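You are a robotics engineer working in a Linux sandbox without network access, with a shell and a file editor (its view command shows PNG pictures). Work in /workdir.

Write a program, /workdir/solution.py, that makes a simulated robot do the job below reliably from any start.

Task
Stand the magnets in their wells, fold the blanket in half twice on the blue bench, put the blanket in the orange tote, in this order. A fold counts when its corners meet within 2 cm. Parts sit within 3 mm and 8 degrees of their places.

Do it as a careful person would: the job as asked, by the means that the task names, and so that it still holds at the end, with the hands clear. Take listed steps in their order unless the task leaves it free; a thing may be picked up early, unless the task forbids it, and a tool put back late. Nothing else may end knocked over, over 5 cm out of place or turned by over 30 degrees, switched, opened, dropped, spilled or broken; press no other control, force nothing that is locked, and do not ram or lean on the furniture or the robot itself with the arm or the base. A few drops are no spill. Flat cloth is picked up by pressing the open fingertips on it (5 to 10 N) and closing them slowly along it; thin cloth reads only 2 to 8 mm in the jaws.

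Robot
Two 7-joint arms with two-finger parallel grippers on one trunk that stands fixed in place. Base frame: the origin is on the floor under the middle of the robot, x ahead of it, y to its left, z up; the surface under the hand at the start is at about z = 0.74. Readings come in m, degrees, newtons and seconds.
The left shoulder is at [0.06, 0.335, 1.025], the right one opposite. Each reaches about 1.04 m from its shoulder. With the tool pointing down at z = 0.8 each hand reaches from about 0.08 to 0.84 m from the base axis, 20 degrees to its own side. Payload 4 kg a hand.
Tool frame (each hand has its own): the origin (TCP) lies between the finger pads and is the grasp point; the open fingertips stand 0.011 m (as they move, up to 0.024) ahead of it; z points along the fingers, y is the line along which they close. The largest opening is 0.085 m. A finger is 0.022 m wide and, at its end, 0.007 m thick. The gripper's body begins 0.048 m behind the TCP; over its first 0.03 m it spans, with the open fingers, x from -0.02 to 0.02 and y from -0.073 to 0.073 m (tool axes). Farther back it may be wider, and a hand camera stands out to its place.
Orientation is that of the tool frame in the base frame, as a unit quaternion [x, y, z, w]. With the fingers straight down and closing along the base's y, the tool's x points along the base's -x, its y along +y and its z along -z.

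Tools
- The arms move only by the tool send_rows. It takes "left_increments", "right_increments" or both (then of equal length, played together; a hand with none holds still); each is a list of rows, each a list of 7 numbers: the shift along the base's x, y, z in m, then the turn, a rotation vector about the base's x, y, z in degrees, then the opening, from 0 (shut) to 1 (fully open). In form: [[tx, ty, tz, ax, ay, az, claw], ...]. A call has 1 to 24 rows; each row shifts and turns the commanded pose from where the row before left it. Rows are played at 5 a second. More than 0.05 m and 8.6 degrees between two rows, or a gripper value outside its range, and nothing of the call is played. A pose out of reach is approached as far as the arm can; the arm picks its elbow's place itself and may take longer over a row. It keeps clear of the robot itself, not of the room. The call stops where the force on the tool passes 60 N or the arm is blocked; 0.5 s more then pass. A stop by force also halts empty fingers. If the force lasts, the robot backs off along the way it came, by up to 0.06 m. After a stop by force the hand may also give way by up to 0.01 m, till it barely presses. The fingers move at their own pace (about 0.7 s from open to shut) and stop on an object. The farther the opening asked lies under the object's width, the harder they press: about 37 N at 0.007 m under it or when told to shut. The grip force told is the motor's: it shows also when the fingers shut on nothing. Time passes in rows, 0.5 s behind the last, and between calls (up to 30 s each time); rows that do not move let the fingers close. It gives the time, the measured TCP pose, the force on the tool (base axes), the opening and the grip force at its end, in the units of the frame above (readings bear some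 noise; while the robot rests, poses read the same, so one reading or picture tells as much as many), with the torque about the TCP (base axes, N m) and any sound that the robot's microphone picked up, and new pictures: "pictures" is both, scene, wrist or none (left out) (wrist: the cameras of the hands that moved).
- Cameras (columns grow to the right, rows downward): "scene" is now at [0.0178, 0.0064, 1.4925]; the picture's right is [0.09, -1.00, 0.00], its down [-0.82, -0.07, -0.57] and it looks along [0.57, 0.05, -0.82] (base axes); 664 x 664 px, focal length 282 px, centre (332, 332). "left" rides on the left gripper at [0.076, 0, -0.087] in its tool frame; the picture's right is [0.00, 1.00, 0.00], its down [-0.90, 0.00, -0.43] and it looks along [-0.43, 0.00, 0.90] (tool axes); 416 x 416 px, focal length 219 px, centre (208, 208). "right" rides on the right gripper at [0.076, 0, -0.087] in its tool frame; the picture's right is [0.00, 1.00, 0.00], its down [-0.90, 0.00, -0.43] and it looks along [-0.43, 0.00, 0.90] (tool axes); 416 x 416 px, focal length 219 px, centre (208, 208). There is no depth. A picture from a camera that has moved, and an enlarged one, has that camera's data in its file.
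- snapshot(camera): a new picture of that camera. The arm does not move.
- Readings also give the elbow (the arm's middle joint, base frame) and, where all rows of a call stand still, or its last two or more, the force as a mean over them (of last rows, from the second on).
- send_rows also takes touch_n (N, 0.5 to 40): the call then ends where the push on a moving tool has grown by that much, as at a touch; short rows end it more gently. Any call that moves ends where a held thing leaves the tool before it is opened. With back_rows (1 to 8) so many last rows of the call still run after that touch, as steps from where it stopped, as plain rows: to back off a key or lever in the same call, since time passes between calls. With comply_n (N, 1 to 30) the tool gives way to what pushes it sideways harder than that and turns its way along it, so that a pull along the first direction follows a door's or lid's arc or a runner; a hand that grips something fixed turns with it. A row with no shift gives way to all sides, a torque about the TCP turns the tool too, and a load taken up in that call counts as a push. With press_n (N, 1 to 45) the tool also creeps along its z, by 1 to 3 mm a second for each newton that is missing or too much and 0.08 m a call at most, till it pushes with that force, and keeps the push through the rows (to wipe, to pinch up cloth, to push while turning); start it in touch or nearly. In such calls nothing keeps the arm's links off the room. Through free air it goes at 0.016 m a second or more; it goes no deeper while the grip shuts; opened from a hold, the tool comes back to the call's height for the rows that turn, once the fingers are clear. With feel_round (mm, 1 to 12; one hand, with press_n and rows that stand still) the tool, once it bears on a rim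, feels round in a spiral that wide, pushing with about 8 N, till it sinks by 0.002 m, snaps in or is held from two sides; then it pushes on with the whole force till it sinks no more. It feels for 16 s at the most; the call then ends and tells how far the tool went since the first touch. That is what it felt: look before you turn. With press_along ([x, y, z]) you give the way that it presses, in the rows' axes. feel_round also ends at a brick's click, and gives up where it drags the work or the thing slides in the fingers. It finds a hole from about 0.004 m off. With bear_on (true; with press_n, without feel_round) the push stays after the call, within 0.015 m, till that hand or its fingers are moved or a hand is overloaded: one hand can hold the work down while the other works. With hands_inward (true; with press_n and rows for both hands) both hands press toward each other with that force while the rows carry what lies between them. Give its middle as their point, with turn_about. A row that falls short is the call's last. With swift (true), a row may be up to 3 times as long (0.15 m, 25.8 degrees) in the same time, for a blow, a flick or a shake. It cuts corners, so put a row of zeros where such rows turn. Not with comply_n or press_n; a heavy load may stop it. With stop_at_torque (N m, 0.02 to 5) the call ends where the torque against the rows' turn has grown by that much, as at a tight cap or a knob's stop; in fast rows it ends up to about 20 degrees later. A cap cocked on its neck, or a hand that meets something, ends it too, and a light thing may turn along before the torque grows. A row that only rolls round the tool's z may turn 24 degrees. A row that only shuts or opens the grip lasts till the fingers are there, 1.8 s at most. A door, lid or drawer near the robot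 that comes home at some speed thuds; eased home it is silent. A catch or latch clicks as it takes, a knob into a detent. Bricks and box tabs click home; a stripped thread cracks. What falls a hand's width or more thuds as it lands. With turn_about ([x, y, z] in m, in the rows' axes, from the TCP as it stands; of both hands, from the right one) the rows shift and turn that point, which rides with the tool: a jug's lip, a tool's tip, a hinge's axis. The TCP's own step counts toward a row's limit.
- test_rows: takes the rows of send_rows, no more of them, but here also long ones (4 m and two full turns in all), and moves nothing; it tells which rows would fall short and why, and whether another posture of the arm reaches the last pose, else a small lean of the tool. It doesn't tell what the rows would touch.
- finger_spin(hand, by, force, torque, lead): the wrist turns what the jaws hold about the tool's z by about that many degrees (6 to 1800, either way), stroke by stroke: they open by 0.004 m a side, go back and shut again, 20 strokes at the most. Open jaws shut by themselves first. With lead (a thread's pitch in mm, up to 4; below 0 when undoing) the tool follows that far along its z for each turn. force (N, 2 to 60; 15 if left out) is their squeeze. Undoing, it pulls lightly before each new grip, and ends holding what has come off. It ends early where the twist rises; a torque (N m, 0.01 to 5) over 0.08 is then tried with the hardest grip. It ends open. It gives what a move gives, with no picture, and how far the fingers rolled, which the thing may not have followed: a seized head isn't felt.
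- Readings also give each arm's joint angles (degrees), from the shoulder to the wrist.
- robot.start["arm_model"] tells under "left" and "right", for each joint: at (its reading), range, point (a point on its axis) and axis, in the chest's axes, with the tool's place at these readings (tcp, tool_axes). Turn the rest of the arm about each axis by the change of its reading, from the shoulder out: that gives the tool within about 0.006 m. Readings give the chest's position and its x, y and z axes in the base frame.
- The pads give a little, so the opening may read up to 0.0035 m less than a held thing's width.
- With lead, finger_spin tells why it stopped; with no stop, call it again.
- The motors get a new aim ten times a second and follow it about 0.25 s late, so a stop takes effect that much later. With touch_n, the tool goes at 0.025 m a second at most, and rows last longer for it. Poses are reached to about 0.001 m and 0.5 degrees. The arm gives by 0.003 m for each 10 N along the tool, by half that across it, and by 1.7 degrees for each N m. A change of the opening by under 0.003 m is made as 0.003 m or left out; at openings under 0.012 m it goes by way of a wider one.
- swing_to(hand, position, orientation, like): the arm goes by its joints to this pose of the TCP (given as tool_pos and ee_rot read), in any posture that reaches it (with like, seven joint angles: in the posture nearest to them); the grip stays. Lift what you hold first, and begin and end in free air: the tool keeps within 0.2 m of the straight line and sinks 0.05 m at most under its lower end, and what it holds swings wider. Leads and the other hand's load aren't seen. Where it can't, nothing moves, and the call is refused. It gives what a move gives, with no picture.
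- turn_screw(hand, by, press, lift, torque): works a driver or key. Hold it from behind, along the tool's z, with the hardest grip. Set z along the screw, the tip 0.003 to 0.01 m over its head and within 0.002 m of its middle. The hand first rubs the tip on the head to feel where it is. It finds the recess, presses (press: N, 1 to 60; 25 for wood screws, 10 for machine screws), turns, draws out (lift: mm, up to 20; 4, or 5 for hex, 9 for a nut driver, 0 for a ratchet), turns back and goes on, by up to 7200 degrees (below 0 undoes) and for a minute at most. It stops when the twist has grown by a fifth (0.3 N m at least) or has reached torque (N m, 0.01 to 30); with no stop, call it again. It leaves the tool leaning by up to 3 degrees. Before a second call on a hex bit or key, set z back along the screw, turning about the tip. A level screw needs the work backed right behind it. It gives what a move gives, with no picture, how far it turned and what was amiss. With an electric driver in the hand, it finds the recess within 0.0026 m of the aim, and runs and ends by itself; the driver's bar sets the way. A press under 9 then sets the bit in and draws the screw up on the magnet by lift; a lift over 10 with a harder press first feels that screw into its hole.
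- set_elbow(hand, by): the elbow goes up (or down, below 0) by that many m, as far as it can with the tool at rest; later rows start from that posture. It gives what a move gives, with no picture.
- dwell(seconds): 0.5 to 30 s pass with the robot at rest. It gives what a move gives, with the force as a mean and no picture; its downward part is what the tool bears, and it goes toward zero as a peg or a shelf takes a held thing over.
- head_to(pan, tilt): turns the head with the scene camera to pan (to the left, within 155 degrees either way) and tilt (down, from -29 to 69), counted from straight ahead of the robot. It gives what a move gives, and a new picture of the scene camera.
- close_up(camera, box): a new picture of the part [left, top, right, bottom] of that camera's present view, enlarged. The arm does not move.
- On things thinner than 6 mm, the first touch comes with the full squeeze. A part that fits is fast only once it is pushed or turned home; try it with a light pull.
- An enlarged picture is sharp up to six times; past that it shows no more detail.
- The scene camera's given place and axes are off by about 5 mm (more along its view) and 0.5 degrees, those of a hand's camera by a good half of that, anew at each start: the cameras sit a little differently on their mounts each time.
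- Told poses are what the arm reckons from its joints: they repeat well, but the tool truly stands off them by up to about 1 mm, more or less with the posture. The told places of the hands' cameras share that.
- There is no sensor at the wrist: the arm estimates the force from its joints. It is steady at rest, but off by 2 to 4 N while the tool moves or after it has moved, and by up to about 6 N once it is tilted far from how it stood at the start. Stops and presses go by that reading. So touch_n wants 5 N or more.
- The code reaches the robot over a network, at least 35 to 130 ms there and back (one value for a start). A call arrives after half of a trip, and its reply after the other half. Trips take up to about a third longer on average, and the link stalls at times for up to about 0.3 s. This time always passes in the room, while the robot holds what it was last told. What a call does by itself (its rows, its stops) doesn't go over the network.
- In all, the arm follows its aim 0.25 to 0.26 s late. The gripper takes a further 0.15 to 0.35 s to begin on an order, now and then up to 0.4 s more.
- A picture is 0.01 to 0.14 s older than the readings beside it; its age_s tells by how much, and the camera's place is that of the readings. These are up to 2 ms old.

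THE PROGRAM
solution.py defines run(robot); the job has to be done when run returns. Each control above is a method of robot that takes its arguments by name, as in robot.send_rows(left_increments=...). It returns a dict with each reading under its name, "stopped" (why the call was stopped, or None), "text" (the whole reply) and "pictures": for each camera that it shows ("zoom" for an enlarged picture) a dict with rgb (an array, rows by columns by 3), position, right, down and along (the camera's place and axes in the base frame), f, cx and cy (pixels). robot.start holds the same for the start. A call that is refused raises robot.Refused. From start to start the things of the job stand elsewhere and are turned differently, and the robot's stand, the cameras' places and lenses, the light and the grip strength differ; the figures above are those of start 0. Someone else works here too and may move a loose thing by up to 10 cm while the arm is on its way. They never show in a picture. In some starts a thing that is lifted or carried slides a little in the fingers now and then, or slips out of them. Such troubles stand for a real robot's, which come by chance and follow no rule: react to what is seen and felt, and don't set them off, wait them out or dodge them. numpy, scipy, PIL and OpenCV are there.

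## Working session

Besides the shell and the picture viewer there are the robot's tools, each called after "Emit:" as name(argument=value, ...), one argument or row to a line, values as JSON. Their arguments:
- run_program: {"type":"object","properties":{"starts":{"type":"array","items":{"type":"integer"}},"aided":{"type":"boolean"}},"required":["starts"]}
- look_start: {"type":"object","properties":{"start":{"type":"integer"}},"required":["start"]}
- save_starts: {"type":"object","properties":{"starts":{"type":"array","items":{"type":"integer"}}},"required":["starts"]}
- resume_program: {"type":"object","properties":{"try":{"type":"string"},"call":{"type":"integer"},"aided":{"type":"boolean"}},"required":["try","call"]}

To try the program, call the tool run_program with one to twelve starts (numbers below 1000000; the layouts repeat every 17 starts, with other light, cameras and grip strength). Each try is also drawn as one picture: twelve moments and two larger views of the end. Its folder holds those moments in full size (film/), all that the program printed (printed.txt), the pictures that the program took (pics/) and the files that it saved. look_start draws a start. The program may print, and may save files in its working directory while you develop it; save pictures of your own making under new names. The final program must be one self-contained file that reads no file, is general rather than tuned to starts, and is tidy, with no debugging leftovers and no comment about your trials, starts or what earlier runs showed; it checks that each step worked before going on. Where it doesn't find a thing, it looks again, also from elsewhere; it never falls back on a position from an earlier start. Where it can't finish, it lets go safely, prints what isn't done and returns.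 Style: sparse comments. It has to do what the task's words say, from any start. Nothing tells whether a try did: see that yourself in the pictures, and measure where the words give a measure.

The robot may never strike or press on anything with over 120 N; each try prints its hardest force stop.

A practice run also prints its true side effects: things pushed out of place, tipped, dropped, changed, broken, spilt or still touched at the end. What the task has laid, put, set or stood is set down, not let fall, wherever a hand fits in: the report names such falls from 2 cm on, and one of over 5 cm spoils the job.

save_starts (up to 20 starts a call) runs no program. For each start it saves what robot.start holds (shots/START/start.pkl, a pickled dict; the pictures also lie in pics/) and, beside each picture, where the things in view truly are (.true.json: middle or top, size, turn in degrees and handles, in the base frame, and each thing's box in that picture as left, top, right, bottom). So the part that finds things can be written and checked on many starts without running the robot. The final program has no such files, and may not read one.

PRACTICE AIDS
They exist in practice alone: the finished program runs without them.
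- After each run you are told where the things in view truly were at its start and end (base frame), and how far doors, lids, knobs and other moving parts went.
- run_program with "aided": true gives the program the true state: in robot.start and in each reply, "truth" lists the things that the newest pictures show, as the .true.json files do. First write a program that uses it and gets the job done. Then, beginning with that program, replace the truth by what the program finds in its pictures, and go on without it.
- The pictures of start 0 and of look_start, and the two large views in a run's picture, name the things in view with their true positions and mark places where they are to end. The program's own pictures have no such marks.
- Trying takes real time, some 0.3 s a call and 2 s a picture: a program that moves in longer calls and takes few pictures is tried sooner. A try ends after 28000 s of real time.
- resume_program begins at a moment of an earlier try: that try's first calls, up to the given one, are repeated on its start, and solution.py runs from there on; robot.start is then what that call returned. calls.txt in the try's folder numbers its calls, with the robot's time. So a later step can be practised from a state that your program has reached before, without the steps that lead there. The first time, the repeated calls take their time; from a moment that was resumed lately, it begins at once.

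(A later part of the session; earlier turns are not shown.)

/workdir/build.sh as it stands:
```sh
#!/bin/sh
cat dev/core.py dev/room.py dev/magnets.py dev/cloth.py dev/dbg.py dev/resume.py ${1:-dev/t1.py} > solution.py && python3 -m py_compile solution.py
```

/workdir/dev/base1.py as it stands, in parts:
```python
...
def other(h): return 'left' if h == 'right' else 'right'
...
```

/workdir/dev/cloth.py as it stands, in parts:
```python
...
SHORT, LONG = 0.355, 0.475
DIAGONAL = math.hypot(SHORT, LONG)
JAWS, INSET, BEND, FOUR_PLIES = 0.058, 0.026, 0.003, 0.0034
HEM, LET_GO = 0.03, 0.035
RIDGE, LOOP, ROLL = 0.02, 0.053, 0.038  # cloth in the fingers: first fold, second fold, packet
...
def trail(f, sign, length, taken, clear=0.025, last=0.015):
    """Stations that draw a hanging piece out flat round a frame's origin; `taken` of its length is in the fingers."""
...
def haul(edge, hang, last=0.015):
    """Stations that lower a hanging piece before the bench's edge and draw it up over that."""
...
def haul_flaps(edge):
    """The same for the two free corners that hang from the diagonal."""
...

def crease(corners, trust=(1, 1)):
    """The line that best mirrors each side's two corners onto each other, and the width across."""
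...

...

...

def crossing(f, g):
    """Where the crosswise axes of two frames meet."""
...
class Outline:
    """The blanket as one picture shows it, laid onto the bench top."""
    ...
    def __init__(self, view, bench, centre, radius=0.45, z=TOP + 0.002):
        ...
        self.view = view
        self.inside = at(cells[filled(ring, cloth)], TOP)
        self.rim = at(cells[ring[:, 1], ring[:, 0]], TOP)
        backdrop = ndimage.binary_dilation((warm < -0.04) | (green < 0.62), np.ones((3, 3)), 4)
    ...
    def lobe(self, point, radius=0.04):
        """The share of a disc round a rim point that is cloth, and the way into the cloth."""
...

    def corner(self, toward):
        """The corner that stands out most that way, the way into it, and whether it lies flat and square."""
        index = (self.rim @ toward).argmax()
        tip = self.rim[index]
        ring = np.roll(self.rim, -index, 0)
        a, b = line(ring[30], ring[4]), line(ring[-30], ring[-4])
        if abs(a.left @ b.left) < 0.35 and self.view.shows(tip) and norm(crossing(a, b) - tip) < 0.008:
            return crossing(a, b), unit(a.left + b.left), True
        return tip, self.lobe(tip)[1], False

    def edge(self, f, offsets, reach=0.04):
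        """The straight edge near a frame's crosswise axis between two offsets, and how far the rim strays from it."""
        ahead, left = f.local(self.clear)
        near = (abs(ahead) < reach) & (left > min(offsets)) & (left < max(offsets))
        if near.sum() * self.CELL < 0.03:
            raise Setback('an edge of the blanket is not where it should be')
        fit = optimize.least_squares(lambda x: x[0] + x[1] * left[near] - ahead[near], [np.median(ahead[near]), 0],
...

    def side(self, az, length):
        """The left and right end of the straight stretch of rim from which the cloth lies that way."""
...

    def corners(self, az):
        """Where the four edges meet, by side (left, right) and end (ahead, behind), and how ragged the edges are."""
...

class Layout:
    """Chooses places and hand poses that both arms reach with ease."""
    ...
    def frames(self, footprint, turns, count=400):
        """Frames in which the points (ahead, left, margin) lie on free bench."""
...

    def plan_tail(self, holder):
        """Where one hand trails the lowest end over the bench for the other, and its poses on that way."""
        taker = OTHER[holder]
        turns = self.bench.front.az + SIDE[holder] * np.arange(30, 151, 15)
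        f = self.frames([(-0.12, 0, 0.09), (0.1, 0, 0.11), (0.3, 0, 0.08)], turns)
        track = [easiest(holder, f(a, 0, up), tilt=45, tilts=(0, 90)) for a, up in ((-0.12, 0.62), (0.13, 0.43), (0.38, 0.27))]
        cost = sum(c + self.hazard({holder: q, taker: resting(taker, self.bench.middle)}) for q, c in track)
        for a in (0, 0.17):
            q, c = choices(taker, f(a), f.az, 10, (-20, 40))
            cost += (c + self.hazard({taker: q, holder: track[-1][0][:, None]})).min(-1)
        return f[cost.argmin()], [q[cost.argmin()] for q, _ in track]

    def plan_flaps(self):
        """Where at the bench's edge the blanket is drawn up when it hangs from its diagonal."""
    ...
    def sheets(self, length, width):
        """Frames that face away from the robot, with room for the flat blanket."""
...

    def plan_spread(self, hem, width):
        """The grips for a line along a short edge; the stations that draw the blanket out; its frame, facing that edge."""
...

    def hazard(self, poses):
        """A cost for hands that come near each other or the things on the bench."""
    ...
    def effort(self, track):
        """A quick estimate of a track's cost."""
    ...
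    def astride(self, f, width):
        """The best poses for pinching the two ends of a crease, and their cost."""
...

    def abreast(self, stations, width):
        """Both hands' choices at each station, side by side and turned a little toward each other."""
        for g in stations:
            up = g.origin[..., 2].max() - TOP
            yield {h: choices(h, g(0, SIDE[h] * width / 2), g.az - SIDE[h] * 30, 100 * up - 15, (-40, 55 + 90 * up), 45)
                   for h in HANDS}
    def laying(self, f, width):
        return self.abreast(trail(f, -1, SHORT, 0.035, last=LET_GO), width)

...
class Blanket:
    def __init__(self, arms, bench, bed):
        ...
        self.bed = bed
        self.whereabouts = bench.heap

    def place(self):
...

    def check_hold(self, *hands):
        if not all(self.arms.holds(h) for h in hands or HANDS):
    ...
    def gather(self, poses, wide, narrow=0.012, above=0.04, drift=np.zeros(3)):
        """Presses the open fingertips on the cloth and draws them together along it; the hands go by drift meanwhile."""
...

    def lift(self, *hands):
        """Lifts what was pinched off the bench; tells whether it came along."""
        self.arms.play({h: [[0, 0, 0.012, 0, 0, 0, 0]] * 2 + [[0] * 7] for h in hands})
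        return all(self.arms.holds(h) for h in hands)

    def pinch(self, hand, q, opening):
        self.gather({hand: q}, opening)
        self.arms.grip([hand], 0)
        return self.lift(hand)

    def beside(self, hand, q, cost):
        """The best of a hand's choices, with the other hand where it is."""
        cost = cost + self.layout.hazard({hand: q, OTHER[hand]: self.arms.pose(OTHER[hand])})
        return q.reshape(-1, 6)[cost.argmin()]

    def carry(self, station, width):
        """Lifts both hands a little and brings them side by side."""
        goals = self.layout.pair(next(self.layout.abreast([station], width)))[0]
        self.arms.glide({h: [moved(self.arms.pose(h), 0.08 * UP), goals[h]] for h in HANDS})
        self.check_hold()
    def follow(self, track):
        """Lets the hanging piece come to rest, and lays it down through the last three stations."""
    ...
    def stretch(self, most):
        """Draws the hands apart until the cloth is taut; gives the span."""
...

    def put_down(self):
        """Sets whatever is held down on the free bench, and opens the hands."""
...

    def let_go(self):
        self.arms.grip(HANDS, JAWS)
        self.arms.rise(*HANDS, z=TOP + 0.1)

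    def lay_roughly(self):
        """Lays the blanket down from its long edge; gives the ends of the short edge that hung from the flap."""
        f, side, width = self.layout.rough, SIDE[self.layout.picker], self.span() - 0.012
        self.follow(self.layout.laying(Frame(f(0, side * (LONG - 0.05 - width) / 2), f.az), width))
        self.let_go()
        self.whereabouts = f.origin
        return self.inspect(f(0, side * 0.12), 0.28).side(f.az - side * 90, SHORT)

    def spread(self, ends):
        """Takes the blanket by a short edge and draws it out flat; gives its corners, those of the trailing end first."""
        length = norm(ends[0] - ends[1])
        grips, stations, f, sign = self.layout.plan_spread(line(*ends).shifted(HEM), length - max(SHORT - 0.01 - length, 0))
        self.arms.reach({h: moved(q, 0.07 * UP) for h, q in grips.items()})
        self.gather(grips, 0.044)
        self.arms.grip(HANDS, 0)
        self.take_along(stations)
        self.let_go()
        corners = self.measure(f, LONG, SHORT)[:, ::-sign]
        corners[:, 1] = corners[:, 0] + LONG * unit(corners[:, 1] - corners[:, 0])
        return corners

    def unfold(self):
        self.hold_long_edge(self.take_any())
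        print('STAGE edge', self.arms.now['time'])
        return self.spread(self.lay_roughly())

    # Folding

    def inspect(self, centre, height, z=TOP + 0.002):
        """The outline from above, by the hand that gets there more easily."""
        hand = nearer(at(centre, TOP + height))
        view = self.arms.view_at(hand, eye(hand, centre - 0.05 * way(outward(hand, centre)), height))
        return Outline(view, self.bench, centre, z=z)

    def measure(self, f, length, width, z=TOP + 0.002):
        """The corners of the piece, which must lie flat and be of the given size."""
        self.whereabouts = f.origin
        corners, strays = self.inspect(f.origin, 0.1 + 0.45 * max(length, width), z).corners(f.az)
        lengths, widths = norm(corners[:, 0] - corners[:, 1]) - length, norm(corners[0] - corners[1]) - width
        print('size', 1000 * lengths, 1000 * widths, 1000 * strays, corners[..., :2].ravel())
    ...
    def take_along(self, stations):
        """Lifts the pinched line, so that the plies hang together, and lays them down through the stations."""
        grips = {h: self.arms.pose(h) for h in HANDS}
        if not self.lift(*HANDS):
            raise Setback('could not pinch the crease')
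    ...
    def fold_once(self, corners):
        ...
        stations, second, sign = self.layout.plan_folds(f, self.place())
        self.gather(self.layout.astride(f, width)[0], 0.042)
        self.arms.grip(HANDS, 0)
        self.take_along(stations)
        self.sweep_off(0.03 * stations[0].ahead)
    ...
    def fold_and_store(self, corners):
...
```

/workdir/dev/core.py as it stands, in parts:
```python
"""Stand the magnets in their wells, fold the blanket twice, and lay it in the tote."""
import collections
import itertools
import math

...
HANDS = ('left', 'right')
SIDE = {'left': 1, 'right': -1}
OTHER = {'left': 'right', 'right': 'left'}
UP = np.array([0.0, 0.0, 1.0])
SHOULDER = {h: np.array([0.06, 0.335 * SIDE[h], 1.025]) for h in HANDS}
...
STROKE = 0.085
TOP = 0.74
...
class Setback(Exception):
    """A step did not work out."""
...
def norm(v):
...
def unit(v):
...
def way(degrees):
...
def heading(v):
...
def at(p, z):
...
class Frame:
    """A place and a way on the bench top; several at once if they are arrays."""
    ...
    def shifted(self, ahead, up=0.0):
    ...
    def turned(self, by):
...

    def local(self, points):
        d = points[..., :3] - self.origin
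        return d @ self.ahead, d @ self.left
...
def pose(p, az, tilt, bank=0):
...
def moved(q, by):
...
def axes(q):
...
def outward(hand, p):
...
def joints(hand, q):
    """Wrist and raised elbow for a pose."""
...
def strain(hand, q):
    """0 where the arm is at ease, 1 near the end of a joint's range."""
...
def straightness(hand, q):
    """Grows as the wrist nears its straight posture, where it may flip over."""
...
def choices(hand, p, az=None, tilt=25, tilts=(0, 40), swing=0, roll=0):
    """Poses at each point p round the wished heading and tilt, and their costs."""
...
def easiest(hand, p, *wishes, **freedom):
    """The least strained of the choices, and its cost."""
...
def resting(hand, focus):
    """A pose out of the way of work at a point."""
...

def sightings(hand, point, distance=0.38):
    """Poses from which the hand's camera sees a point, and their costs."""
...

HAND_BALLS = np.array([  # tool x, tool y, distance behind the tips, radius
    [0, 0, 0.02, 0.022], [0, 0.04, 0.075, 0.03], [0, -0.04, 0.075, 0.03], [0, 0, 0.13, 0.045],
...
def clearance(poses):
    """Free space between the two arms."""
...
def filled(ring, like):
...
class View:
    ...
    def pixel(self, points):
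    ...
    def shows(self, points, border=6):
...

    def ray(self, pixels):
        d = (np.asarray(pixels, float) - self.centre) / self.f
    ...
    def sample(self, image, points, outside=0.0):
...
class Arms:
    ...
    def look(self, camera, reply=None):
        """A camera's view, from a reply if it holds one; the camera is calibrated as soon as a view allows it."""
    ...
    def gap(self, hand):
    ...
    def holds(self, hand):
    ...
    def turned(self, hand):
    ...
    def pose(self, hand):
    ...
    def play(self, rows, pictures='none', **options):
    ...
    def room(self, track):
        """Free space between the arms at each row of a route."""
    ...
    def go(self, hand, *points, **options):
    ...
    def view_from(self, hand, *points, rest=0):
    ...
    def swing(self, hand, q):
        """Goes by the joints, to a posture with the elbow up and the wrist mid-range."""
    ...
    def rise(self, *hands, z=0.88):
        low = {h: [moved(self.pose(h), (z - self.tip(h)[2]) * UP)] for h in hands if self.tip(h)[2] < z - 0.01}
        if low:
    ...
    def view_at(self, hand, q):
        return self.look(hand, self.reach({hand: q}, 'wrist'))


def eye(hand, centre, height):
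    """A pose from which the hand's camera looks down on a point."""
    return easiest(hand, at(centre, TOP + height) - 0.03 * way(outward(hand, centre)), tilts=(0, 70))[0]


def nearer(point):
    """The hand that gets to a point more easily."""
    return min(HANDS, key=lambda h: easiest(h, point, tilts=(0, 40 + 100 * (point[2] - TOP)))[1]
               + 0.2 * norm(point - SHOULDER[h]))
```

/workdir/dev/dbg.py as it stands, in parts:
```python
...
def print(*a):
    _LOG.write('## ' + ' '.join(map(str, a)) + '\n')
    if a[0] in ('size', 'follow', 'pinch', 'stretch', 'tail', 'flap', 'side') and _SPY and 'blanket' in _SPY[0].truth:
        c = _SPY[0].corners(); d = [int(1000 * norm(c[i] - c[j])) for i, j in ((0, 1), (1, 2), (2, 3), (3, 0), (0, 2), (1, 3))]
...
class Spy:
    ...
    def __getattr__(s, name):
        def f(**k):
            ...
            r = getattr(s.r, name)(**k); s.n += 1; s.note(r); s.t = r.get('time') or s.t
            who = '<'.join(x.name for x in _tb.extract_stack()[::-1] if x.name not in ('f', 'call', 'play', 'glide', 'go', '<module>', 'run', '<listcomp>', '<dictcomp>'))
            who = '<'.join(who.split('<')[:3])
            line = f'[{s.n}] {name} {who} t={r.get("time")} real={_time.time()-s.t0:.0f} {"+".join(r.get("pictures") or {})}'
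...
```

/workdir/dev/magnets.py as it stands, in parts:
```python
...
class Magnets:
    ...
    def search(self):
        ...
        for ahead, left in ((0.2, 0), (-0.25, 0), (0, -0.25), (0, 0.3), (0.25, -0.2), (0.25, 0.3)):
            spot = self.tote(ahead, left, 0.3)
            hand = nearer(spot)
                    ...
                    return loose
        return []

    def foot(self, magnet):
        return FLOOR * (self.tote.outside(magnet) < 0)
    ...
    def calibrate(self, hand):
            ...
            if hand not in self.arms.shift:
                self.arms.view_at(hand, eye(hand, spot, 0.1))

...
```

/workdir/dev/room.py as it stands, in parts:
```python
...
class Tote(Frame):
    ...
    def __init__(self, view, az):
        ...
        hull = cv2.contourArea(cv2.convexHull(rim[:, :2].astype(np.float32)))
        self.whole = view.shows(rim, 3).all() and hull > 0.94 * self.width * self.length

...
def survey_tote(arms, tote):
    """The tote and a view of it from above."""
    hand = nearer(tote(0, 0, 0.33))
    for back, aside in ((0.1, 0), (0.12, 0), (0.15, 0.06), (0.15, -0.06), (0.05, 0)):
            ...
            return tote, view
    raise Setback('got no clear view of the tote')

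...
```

View /workdir/v/a.png

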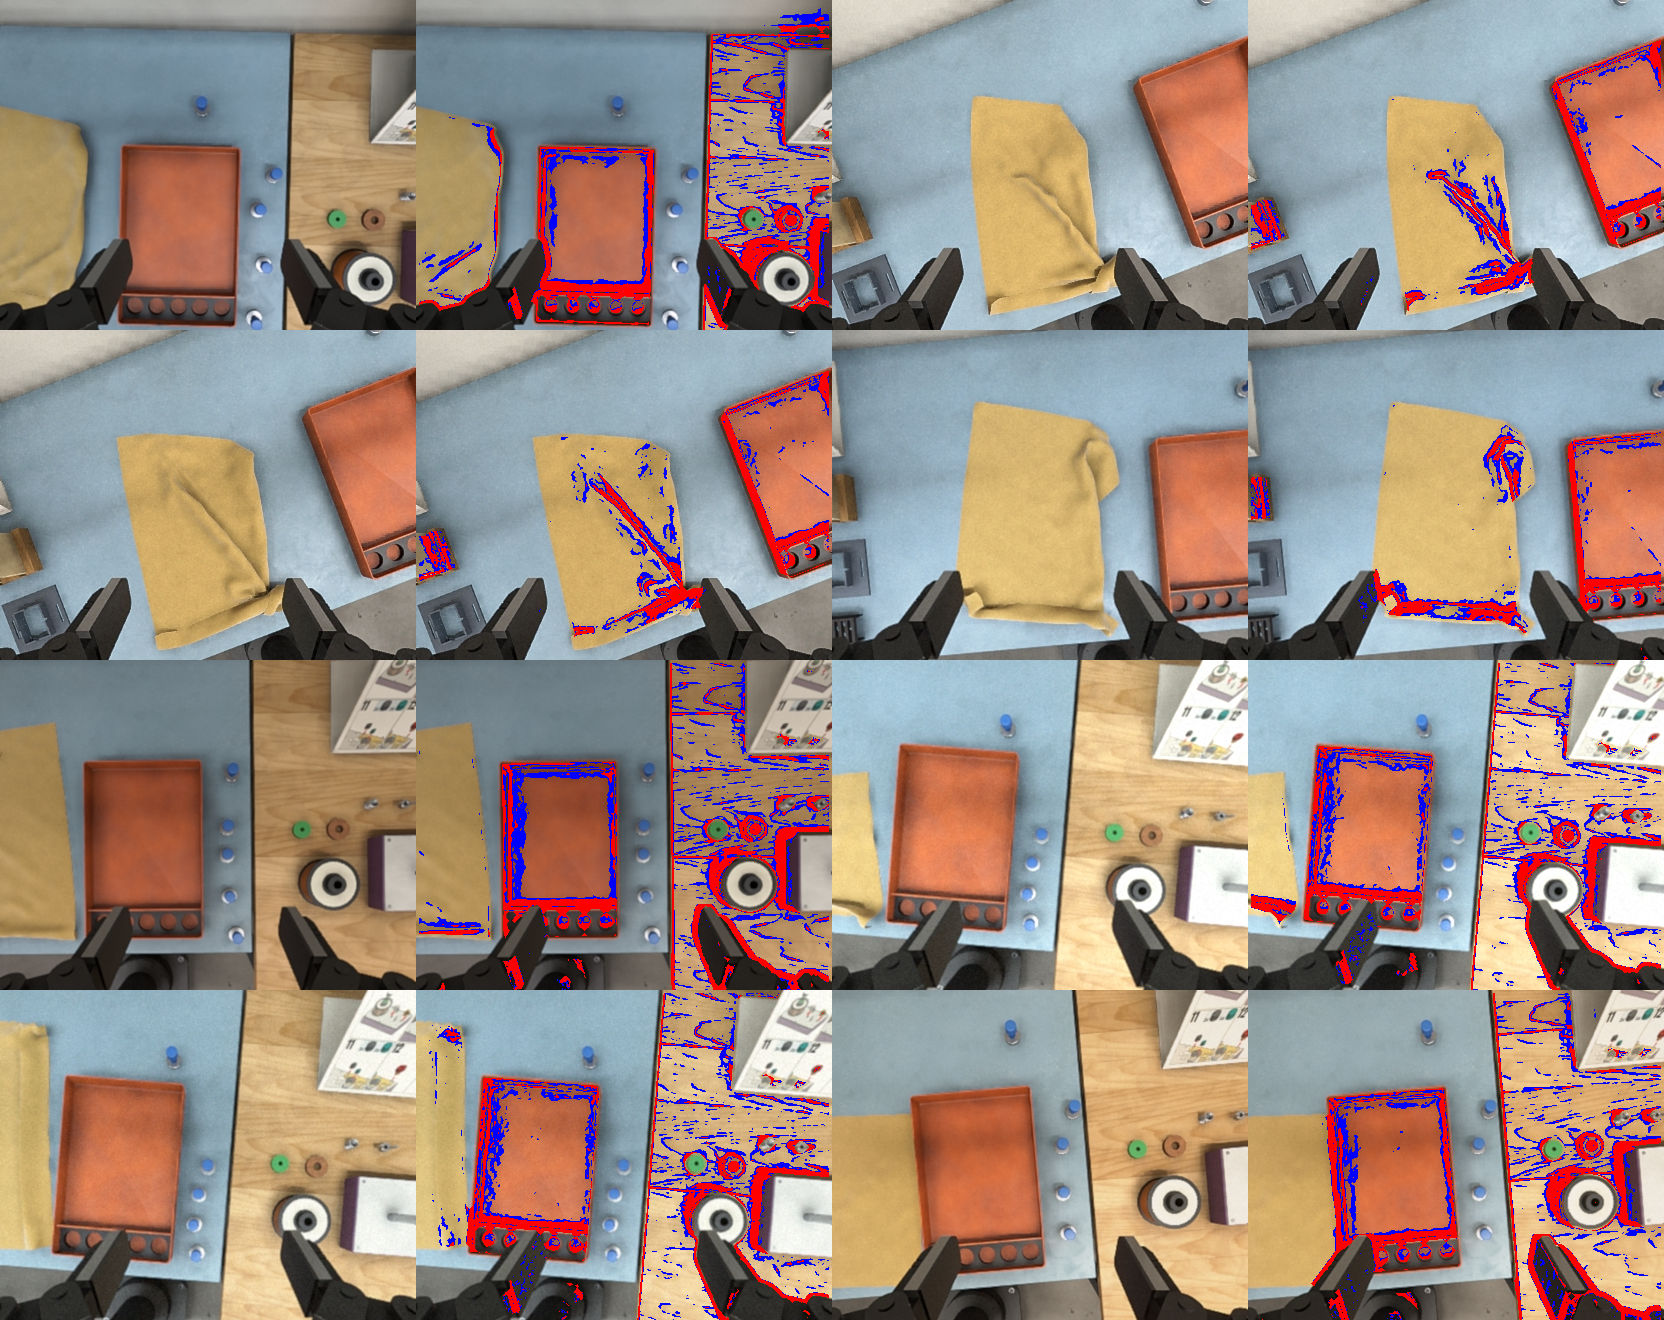

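```bash
cd /workdir && cp dev/cloth.py dev/cloth_v10.py && cp dev/core.py dev/core_v4.py && cp dev/room.py dev/room_v1.py && python3 - <<'E'
import re
def sub(s, old, new, n=1):
    assert s.count(old) >= 1, old
    return s.replace(old, new)
def between(s, a, b, new):
    i = s.index(a); j = s.index(b, i); return s[:i] + new + s[j:]

s = open('dev/core.py').read()
s = sub(s, '''    def local(self, points):
''', '''    def box(self, length, width):
        return np.array([self(a * length / 2, s * width / 2) for a in (-1, -0.5, 0, 0.5, 1) for s in (-1, -0.5, 0, 0.5, 1)])

    def local(self, points):
''')
s = between(s, 'def sightings(', 'HAND_BALLS =', '''def screened(across, down):
    """How far bearings from a hand's camera lie outside its picture, and how far behind its open fingers."""
    outside = np.maximum(np.maximum(abs(across), -down) - 0.87, down - 0.56)
    return np.maximum(outside, 0), np.clip(np.minimum(down - 0.1, abs(across) - 0.28), 0, 0.1)


def sightings(hand, points):
    """Poses from which the hand's camera shows some points closely and steeply, and their costs."""
    centre = points.mean(0)
    ups, backs, turns, leans = (a.ravel() for a in np.meshgrid(
        np.arange(0.15, 0.47, 0.035), np.arange(-0.04, 0.29, 0.04), np.arange(-45, 46, 15), np.arange(0, 61, 6)))
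    az = outward(hand, centre) + turns
    q = pose(centre + ups[:, None] * UP - backs[:, None] * way(az), az, leans)
    x, y, z = axes(q)
    rays = points[:, None] - (q[:, :3] + 0.076 * x - 0.111 * z)
    depth, across, down = ((rays * axis).sum(-1) for axis in (0.9 * z - 0.43 * x, y, -0.9 * x - 0.43 * z))
    outside, shaded = screened(across / np.maximum(depth, 0.01), down / np.maximum(depth, 0.01))
    blur = (rays ** 2).sum(-1) / -rays[..., 2]
    return q, (strain(hand, q) + straightness(hand, q) + (turns / 120) ** 2
               + 30 * outside.max(0) + 8 * shaded.max(0) + 20 * shaded.mean(0) + 3 * blur.max(0))


def in_reach(hand, q):
    """The pose, drawn back toward the shoulder if it is too far out."""
    wrist = joints(hand, q)[0]
    return moved(q, -max(norm(wrist - SHOULDER[hand]) - 0.7, 0) * way(outward(hand, wrist)))


''')
s = sub(s, '''    def ray(self, pixels):''', '''    def unscreened(self, points):
        """Whether a hand's camera sees points past the fingers."""
        across, down = np.moveaxis((self.pixel(points) - self.centre) / self.f, -1, 0)
        return sum(screened(across, down)) < 0.03

    def ray(self, pixels):''')
s = sub(s, "low = {h: [moved(self.pose(h), (z - self.tip(h)[2]) * UP)] for h in hands if self.tip(h)[2] < z - 0.01}",
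 "low = {h: [in_reach(h, at(self.pose(h), z))] for h in hands if self.tip(h)[2] < z - 0.01}")
s = between(s, '''def eye(hand''', 'def nearer(', '')
s = sub(s, '''        return self.look(hand, self.reach({hand: q}, 'wrist'))
''', '''        return self.look(hand, self.reach({hand: q}, 'wrist'))

    def overlook(self, points):
        """A view of some points from above, by the hand that gets it more easily."""
        options = []
        for h in HANDS:
            q, cost = sightings(h, points)
            q, cost = q[cost.argsort()[:200]], np.sort(cost)[:200]
            cost += 5 * (clearance({h: q, OTHER[h]: self.rest_pose(OTHER[h])}) < 0.06)
            options.append((cost.min(), h, q[cost.argmin()]))
        self.rise(*HANDS, z=TOP + 0.08)
        return self.view_at(*min(options)[1:])
''')
open('dev/core.py', 'w').write(s)

s = open('dev/room.py').read()
s = sub(s, "self.whole = view.shows(rim, 3).all() and hull > 0.94 * self.width * self.length",
 "self.whole = view.shows(rim, 3).all() and ring[:, 1].max() < 0.81 * len(view.rgb) and hull > 0.94 * self.width * self.length")
s = between(s, '''    hand = nearer(tote(0, 0, 0.33))''', '''    raise Setback('got no clear''', '''    for margin in (0.07, 0.12, 0.18, 0.12):
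        view = arms.overlook(tote.shifted(0, RIM).box(tote.length + margin, tote.width + margin))
        try:
            tote = Tote(view, tote.az)
        except Setback:
            arms.reach({})
            tote = sight_tote(arms)
            continue
        print('tote', tote.origin, tote.az, tote.length, tote.width, tote.whole)
        if tote.whole:
            return tote, view
''')
open('dev/room.py', 'w').write(s)

s = open('dev/magnets.py').read()
s = between(s, '''            spot = self.tote(ahead, left, 0.3)''', '''        return []

    def foot''', '''            view = self.arms.overlook(Frame(self.tote(ahead, left), self.tote.az).box(0.3, 0.3))
            loose = [p for p in self.loose(view) if self.tote.outside(p) > 0]
            if loose:
                return loose
''')
s = sub(s, "self.arms.view_at(hand, eye(hand, spot, 0.1))", "self.arms.view_at(hand, easiest(hand, at(spot, TOP + 0.1) - 0.03 * way(outward(hand, spot)), tilts=(0, 70))[0])")
open('dev/magnets.py', 'w').write(s)

s = open('dev/cloth.py').read()
# --- outline
s = sub(s, '''        self.inside = at(cells[filled(ring, cloth)], TOP)
''', '''        inside = filled(ring, cloth)
        self.inside = at(cells[inside], TOP)
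        shading = view.sample(ndimage.gaussian_gradient_magnitude(np.log(view.r + view.g), 0.8), cells)
        inner = ndimage.binary_erosion(inside, iterations=6)
        self.relief = (np.clip(shading / np.median(shading[inside]) - 2, 0, 4) * inner)[inside]
''')
s = between(s, '''    def corner(self, toward):''', '''    def edge(self, f''', '''    def corner(self, toward):
        """The corner that stands out most that way, and the ways along its two edges if it lies flat and square."""
        index = (self.rim @ toward).argmax()
        tip = self.rim[index]
        ring = np.roll(self.rim, -index, 0)
        a, b = line(ring[30], ring[4]), line(ring[-30], ring[-4])
        if abs(a.left @ b.left) < 0.35 and self.view.shows(tip) and norm(crossing(a, b) - tip) < 0.008:
            return crossing(a, b), [a.left, b.left]
        return tip, []

    def roughness(self, a, b):
        """How uneven the cloth looks along a stretch of its rim."""
        ahead, left = line(a, b).local(self.inside)
        return self.relief[(abs(ahead) < 0.06) & (abs(left) < norm(a - b) / 2)].mean()

''')
s = between(s, '''    def side(self, az, length):''', '''    def corners(self, az):''', '''    def hems(self):
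        """The straight stretches of rim that may be whole edges: a blemish, the ends, and the blanket's size from there."""
        ends = cv2.approxPolyDP(self.rim[:, :2].astype(np.float32), 0.012, True)[:, 0]
        ends = np.c_[ends, np.full(len(ends), TOP)]
        for (a, b), (length, width) in itertools.product(zip(ends, np.roll(ends, 1, 0)), SIZES):
            if line(a, b).local(self.centre)[0] < 0:
                a, b = b, a
            f, lack = line(a, b), width - norm(a - b)
            if -0.025 < lack < 0.07 and length - 0.14 < f.local(self.rim)[0].max() < length + 0.06:
                try:
                    a, b = (self.edge(Frame(p, f.az), (0.01 * s, 0.08 * s), 0.015)[0].origin for p, s in ((a, -1), (b, 1)))
                except Setback:
                    continue
                rough = max(self.roughness(a, a - 0.08 * f.left), self.roughness(b, b + 0.08 * f.left))
                blunt = max(abs(self.lobe(p)[0] - 0.25) for p in (a, b))
                print('hem', width, round(lack, 3), round(rough, 2), round(blunt, 3), float(f.az), f.origin)
                yield max(lack, 0) / 0.02 + rough / 0.3 + blunt / 0.05, (a, b), length, width

''')
s = sub(s, "DIAGONAL = math.hypot(SHORT, LONG)\n", "SIZES = ((LONG, SHORT), (SHORT, LONG))\nDIAGONAL = math.hypot(SHORT, LONG)\n")
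s = sub(s, '''def crease(corners''', '''def trail_tail(f, back=0.0):
    """Points on the way of a hand that trails the hanging blanket; its lowest end comes to lie farther back by `back`."""
    return [f(-0.12, 0, 0.62), f(0.13 - back / 2, 0, 0.43 - back / 2), f(0.38 - back / 2, 0, 0.27 - back / 2)]


def crease(corners''')
# --- layout
s = between(s, '''    def plan_tail(self, holder):''', '''    def plan_flaps(self):''', '''    def plan_tail(self, holder):
        """Where one hand trails the lowest end over the bench for the other."""
        taker = OTHER[holder]
        turns = self.bench.front.az + SIDE[holder] * np.arange(30, 151, 15)
        f = self.frames([(-0.12, 0, 0.09), (0.1, 0, 0.11), (0.3, 0, 0.08)], turns)
        track = [dangling(holder, p) for p in trail_tail(f)]
        cost = sum(c + self.hazard({holder: q, taker: resting(taker, self.bench.middle)}) for q, c in track)
        for a in (0, 0.17):
            q, c = choices(taker, f(a), f.az, 10, (-20, 40))
            cost += (c + self.hazard({taker: q, holder: track[-1][0][:, None]})).min(-1)
        return f[cost.argmin()]

''')
s = sub(s, '''class Layout:''', '''def dangling(hand, p):
    return easiest(hand, p, tilt=45, tilts=(-20, 40 + 90 * min(p[..., 2].max() - TOP, 0.55)))


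class Layout:''')
s = between(s, '''    def plan_spread(self''', '''    def hazard(self''', '''    def plan_spread(self, ends, length, width):
        """For drawing the blanket out by an edge: the cost, the grips, the stations, and where it comes to lie."""
        hem, span = line(*ends).shifted(HEM), norm(ends[0] - ends[1])
        front, f = self.bench.edge(width / 2 + 0.02), self.sheets(length, width)
        ways = [(sign, f, trail(f, sign, length, HEM + RIDGE, last=LET_GO), 2) for sign in (1, -1)]
        ways.append((1, front.shifted(0.03 + length / 2), haul(front, length - HEM - RIDGE, LET_GO), 0))
        plans = []
        for sign, f, stations, bias in ways:
            start = hem.turned(90 + 90 * sign)
            grips, pinching = self.astride(start, span)
            folding = np.min([self.astride(f.turned(turn), SHORT)[1] for turn in ((0,) if length > width else (90, -90))], 0)
            cost = bias + 2 * (pinching + folding) + self.effort(self.track(start, grips, stations))
            best = cost.argmin()
            plans.append((cost[best], grips, [g[best] for g in stations], f[best].box(length + 0.06, width + 0.06)))
        print('spreading', [round(float(plan[0]), 1) for plan in plans])
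        return min(plans, key=lambda plan: plan[0])

''')
s = sub(s, '''    def abreast(self, stations, width):
        """Both hands' choices at each station, side by side and turned a little toward each other."""''', '''    def abreast(self, stations, width, turn=30):
        """Both hands' choices at each station, side by side and turned toward each other."""''')
s = sub(s, "g.az - SIDE[h] * 30, 100 * up", "g.az - SIDE[h] * turn, 100 * up")
s = sub(s, "return self.abreast(trail(f, -1, SHORT, 0.035, last=LET_GO), width)", "return self.abreast(trail(f, -1, SHORT, 0.04, last=LET_GO), width, 60)")
# --- handling
s = sub(s, "        self.whereabouts = bench.heap\n", "        self.expect(bench.heap)\n")
s = sub(s, '''    def check_hold(self''', '''    def expect(self, centre, size=0.4):
        """Notes where to look for the blanket next."""
        self.whereabouts = Frame(at(centre, TOP), self.bench.front.az).box(size, size)

    def check_hold(self''')
s = between(s, '''    def lift(self, *hands):''', '''    def beside(self''', '''    def lift(self, *hands):
        """Shuts the fingers and lifts what they pinch off the bench; tells whether it came along."""
        rows = [[0, 0, 0.012, 0, 0, 0, 0]] * 2 + [[0] * 7]
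        if self.arms.claw[hands[0]]:
            rows = [[0, 0, 0.002, 0, 0, 0, 0]] + [[0] * 7] * 6 + rows
        self.arms.claw.update(dict.fromkeys(hands, 0))
        self.arms.play({h: rows for h in hands})
        print('lifted', [(self.arms.gap(h), self.arms.now[h + '_grasp_force']) for h in hands])
        return all(self.arms.gap(h) > TWO_PLIES for h in hands)

    def pinch(self, hand, q, opening):
        self.gather({hand: q}, opening)
        return self.lift(hand)

''')
s = sub(s, "JAWS, INSET, BEND, FOUR_PLIES = 0.058, 0.026, 0.003, 0.0034", "JAWS, INSET, BEND = 0.058, 0.026, 0.003\nTWO_PLIES, FOUR_PLIES = 0.0014, 0.0034")
s = sub(s, '''        return q.reshape(-1, 6)[cost.argmin()]
''', '''        return q.reshape(-1, 6)[cost.argmin()]
''')
s = sub(s, '''    def carry(self, station, width):''', '''    def carry(self, station, width, turn=30):''')
s = sub(s, "next(self.layout.abreast([station], width))", "next(self.layout.abreast([station], width, turn))")
s = sub(s, "[moved(self.arms.pose(h), 0.08 * UP), goals[h]]", "[in_reach(h, moved(self.arms.pose(h), 0.08 * UP)), goals[h]]")
s = between(s, '''    def put_down(self):''', '''    # Folding''', '''    def let_go(self):
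        self.arms.grip(HANDS, max(JAWS, *map(self.arms.gap, HANDS)))
        self.arms.rise(*HANDS, z=TOP + 0.1)

    def put_down(self):
        """Sets whatever is held aloft down on the free bench, and opens the hands."""
        arms, f = self.arms, self.layout.flaps.shifted(0.25)
        holders = [h for h in HANDS if arms.holds(h)]
        if any(arms.tip(h)[2] > TOP + 0.1 for h in holders):
            self.expect(f.origin, 0.5)
            with contextlib.suppress(Setback):
                if len(holders) == 2:
                    for up in (0.4, 0.06):
                        self.carry(f.shifted(0, up), min(self.span(), 0.3))
                else:
                    hand, = holders
                    arms.withdraw(OTHER[hand])
                    arms.go(hand, *(dangling(hand, at(p, TOP + up))[0]
                                    for p, up in ((arms.tip(hand), 0.55), (f.origin, 0.55), (f.origin, 0.06))))
        self.let_go()

    # From the heap to the flat sheet

    def take_any(self, outline, extra):
        """Pinches the heap at its most pointed end."""
        rim = outline.rim[::8]
        lobes = [outline.lobe(p) for p in rim]
        spots = rim + (0.03 + 1.5 * extra) * np.array([inward for _, inward in lobes])
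        hand = nearer(outline.centre)
        q, cost = easiest(hand, spots, swing=30)
        cost += 3 * np.array([share for share, _ in lobes]) - 2 * norm(rim - outline.centre)
        cost += (self.bench.read(self.bench.space, q) < 0.04) + 3 * (abs(self.bench.tote.outside(q)) < 0.05)
        self.arms.reach({hand: in_reach(hand, moved(q[cost.argmin()], 0.12 * UP))})
        if not self.pinch(hand, q[cost.argmin()], JAWS + extra):
            raise Setback('could not pick up the blanket')
        return hand

    def peek(self, hand, f, length, width):
        """The outline in a part of the bench, as the free hand sees it."""
        self.arms.claw[hand] = 1.0
        self.arms.rise(hand, z=TOP + 0.1)
        view = self.arms.view_from(hand, self.beside(hand, *sightings(hand, f.box(length, width))))
        return Outline(view, self.bench, f.origin, 0.3)

    def end_grip(self, hand, point, az, swing):
        """A pose with the low edges of the fingertips astride a point, facing along a line either way."""
        q = self.beside(hand, *choices(hand, np.tile(point, (2, 1)), az + np.array([0, 180]), 10, (-20, 40), swing))
        return moved(q, 0.011 * np.sign(q[4]) * at(axes(q)[0], 0))

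    def take_tail(self, holder):
        """Lets the blanket hang, trails its lowest end over the bench, and pinches that with the other hand."""
        arms, taker, f = self.arms, OTHER[holder], self.layout.tails[holder]
        back, extra, trailed = 0, 0, False
        for _ in range(4):
            if not trailed:
                arms.withdraw(taker)
                top, *rest = (dangling(holder, p)[0] for p in trail_tail(f, back))
                arms.go(holder, in_reach(holder, dangling(holder, at(arms.tip(holder), top[2]))[0]), top, rest=3)
                self.expect(f(0.1), 0.5)
                self.check_hold(holder)
                arms.go(holder, *rest, step=0.035)
            self.check_hold(holder)
            outline = self.peek(taker, f.shifted(0.08), 0.36, 0.22)
            tip, edges = outline.corner(-f.ahead)
            inward = unit(sum(edges)) if edges else outline.lobe(tip)[1]
            q = self.end_grip(taker, tip + (0.031 + extra) * inward, heading(inward), 30)
            print('tail', f.local(tip), heading(inward) - f.az, bool(edges), strain(taker, q), q[3:])
            trailed = strain(taker, q) < 2
            if not trailed:
                back = np.clip(back + f.local(tip)[0] - 0.08, 0, 0.24)
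            elif self.pinch(taker, q, 0.044 + extra):
                return
            else:
                extra += 0.008
        raise Setback('could not pinch the trailing end')

    def holds_diagonal(self):
        self.carry(self.layout.flaps.shifted(0.22, 0.22), min(self.span(), 0.42))
        return self.stretch(DIAGONAL) > DIAGONAL - 0.105

    def take_flap(self):
        """Lays the two free corners on the bench and changes one hand over to one; tells whether a long edge is held."""
        arms, f, picker = self.arms, self.layout.flaps, self.layout.picker
        self.follow(self.layout.abreast(haul_flaps(f), self.span() - 0.02))
        self.expect(f(0.2), 0.5)
        arms.grip([picker], STROKE)
        kept = at(arms.tip(OTHER[picker]), TOP)
        for extra in (0, 0.004, 0.008):
            outline = self.peek(picker, Frame(f(0.12, SIDE[picker] * 0.04), f.az), 0.26, 0.36)
            corners = [outline.corner(way(f.az + 180 - SIDE[picker] * turn)) for turn in (30, 15, 45, 0, -25)]
            print('flap', [(np.round(f.local(tip), 3), bool(edges), round(apart(tip, kept), 3)) for tip, edges in corners])
            corners = [(tip, edges) for tip, edges in corners if edges and f.local(tip)[0] < 0.2]
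            if not corners:
                break
            tip, edges = max(corners, key=lambda corner: apart(corner[0], kept))
            across, along = sorted(edges, key=lambda edge: edge @ (kept - tip))
            q = self.end_grip(picker, tip + (HEM + extra) * across + (INSET + extra) * along, heading(along), 15)
            if strain(picker, q) < 3 and self.pinch(picker, q, 0.044 + extra):
                return apart(tip, kept) > SHORT - 0.03
        return False

    def holds_long_edge(self):
        self.carry(self.layout.rough.shifted(0, 0.38), min(self.span(), LONG - 0.11), 60)
        return SHORT - 0.02 < self.stretch(LONG) < LONG - 0.01

    def lay_roughly(self, holder):
        """Goes hand over hand by the lowest end to two opposite corners, then to a long edge, and lays the blanket down."""
        picker, f = self.layout.picker, self.layout.rough
        for _ in range(10):
            try:
                self.take_tail(holder)
                holder = OTHER[holder]
                if self.holds_diagonal():
                    holder = picker
                    if self.take_flap() and self.holds_long_edge():
                        width = self.span() - 0.012
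                        self.follow(self.layout.laying(Frame(f(0, SIDE[picker] * (LONG - 0.1 - width) / 2), f.az), width))
                        self.whereabouts = f.box(SHORT + 0.06, LONG + 0.06)
                        return self.let_go()
            except Setback as setback:
                print('SETBACK', setback, self.arms.now['time'])
                if not any(map(self.arms.holds, HANDS)):
                    raise
            holder = holder if self.arms.holds(holder) else OTHER[holder]
        raise Setback('could not get hold of a long edge')

    def spread(self, grips, stations, whereabouts):
        """Takes the blanket by an edge and draws it out flat."""
        self.arms.reach({h: moved(q, 0.07 * UP) for h, q in grips.items()})
        self.gather(grips, 0.044)
        self.take_along(stations)
        self.whereabouts = whereabouts
        self.let_go()

    def find(self):
        """The outline of the whole blanket."""
        for size in (0.5, 0.6, 0.6):
            try:
                outline = self.inspect(self.whereabouts)
            except Setback:
                self.expect(survey_bench(self.arms, self.bench.tote).heap, size)
                continue
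            centre, sides, turn = cv2.minAreaRect(outline.rim[:, :2].astype(np.float32))
            hidden = (~outline.view.unscreened(outline.rim)).mean()
            print('found', hidden, sides)
            self.whereabouts = Frame(np.r_[centre, TOP], turn).box(*(np.array(sides) + 0.06 + 0.3 * hidden))
            if hidden < 0.1 + 2 * (size - 0.5):
                return outline
        raise Setback('got no clear view of the blanket')

    def flat_corners(self, outline):
        """The corners, those of the smoother end first, if the blanket lies flat; else None."""
        _, sides, turn = cv2.minAreaRect(outline.rim[:, :2].astype(np.float32))
        f = Frame(np.tile(outline.centre, (2, 1)), turn + 90 * (sides[0] < sides[1]) + np.array([0, 180]))
        if abs(np.sort(sides) - (SHORT, LONG)).max() > 0.04:
            return None
        corners, strays = outline.corners(f.az[self.layout.astride(f, SHORT)[1].argmin()])
        corners = corners[:, np.argsort([outline.roughness(*corners[:, end]) for end in (0, 1)])]
        lengths, widths = norm(corners[:, 0] - corners[:, 1]) - LONG, norm(corners[0] - corners[1]) - SHORT
        blunt = norm(outline.rim - corners[..., None, :]).min(-1) * outline.view.unscreened(corners)
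        print('size', 1000 * lengths, 1000 * widths, 1000 * strays, 1000 * blunt.ravel(), [outline.roughness(*corners[:, end]) for end in (0, 1)], corners[..., :2].ravel())
        if abs(lengths).max() > 0.02 or abs(widths).max() > 0.014 or blunt.max() > 0.014:
            return None
        corners[:, 1] = corners[:, 0] + LONG * unit(corners[:, 1] - corners[:, 0])
        return corners

    def unfold(self):
        """Works on the blanket, by how it looks, until it lies flat; gives its corners."""
        spreads = 0
        for attempt in range(14):
            try:
                outline = self.find()
                with contextlib.suppress(Setback):
                    corners = self.flat_corners(outline)
                    if corners is not None:
                        return corners
                plans = [(blemish, self.layout.plan_spread(*hem)) for blemish, *hem in outline.hems() if spreads < 4]
                plans = [(blemish + plan[0] / 20, plan[1:]) for blemish, plan in plans if plan[0] < 60]
                if plans:
                    spreads += 1
                    self.spread(*min(plans, key=lambda plan: plan[0])[1])
                    print('STAGE spread', self.arms.now['time'])
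                else:
                    spreads = 0
                    self.lay_roughly(self.take_any(outline, 0.008 * (attempt % 3)))
                    print('STAGE rough', self.arms.now['time'])
            except Setback as setback:
                print('SETBACK', setback, self.arms.now['time'])
                self.put_down()
        raise Setback('could not lay the blanket flat')

''')
s = between(s, '''    def inspect(self''', '''        lengths, widths = norm(corners[:, 0] - corners[:, 1]) - length''', '''    def inspect(self, points, z=TOP + 0.002):
        return Outline(self.arms.overlook(points), self.bench, points.mean(0), z=z)

    def measure(self, f, length, width, z=TOP + 0.002):
        """The corners of the piece, which must lie flat and be of the given size."""
        self.whereabouts = f.box(length + 0.08, width + 0.08)
        corners, strays = self.inspect(self.whereabouts, z).corners(f.az)
''')
s = sub(s, '''        grips = {h: self.arms.pose(h) for h in HANDS}
        if not self.lift(*HANDS):''', '''        grips = {h: self.arms.pose(h) for h in HANDS}
        if not self.lift(*HANDS):''')
s = sub(s, '''        self.gather(self.layout.astride(f, width)[0], 0.042)
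        self.arms.grip(HANDS, 0)
''', '''        self.gather(self.layout.astride(f, width)[0], 0.042)
''')
open('dev/cloth.py', 'w').write(s)
s = open('dev/core.py').read().replace('import collections\n', 'import collections\nimport contextlib\n'); open('dev/core.py', 'w').write(s)
s = open('dev/dbg.py').read().replace("'flap', 'side')", "'flap', 'found')").replace("who.split('<')[:3]", "who.split('<')[:5]").replace("'<module>', 'run',", "'<module>', 'run', '_run_code', '_run_module_as_main', '_run_module_code', 'run_path',"); open('dev/dbg.py', 'w').write(s)
E
cat > dev/t28.py <<'E'

def run(robot):
    robot = Spy(robot); robot.cap = 290
    try:
        arms = Arms(robot)
        for h in HANDS: arms.swing(h, arms.rest_pose(h))
        for h in HANDS: arms.look(h)
        tote = survey_tote(arms, sight_tote(arms))[0]
        b = Blanket(arms, survey_bench(arms, tote), 0.0275)
        corners = b.unfold()
        robot.cap = 380
        print('STAGE flat', arms.now['time'])
        b.fold_and_store(corners)
        print('STAGE done', arms.now['time'])
        arms.reach({})
    except Exception:
        print(_tb.format_exc())
        robot.cap = 1e9
        arms.look('scene')
E
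./build.sh dev/t28.py; grep -n 'whereabouts\|eye(' dev/*.py | grep -v '_v\|_old\|/t[0-9]\|/e[0-9]\|base' | cut -c1-160
```

```text
dev/cloth.py:299:        self.whereabouts = Frame(at(centre, TOP), self.bench.front.az).box(size, size)
dev/cloth.py:503:                        self.whereabouts = f.box(SHORT + 0.06, LONG + 0.06)
dev/cloth.py:512:    def spread(self, grips, stations, whereabouts):
dev/cloth.py:517:        self.whereabouts = whereabouts
dev/cloth.py:524:                outline = self.inspect(self.whereabouts)
dev/cloth.py:531:            self.whereabouts = Frame(np.r_[centre, TOP], turn).box(*(np.array(sides) + 0.06 + 0.3 * hidden))
dev/cloth.py:584:        self.whereabouts = f.box(length + 0.08, width + 0.08)
dev/cloth.py:585:        corners, strays = self.inspect(self.whereabouts, z).corners(f.az)
```

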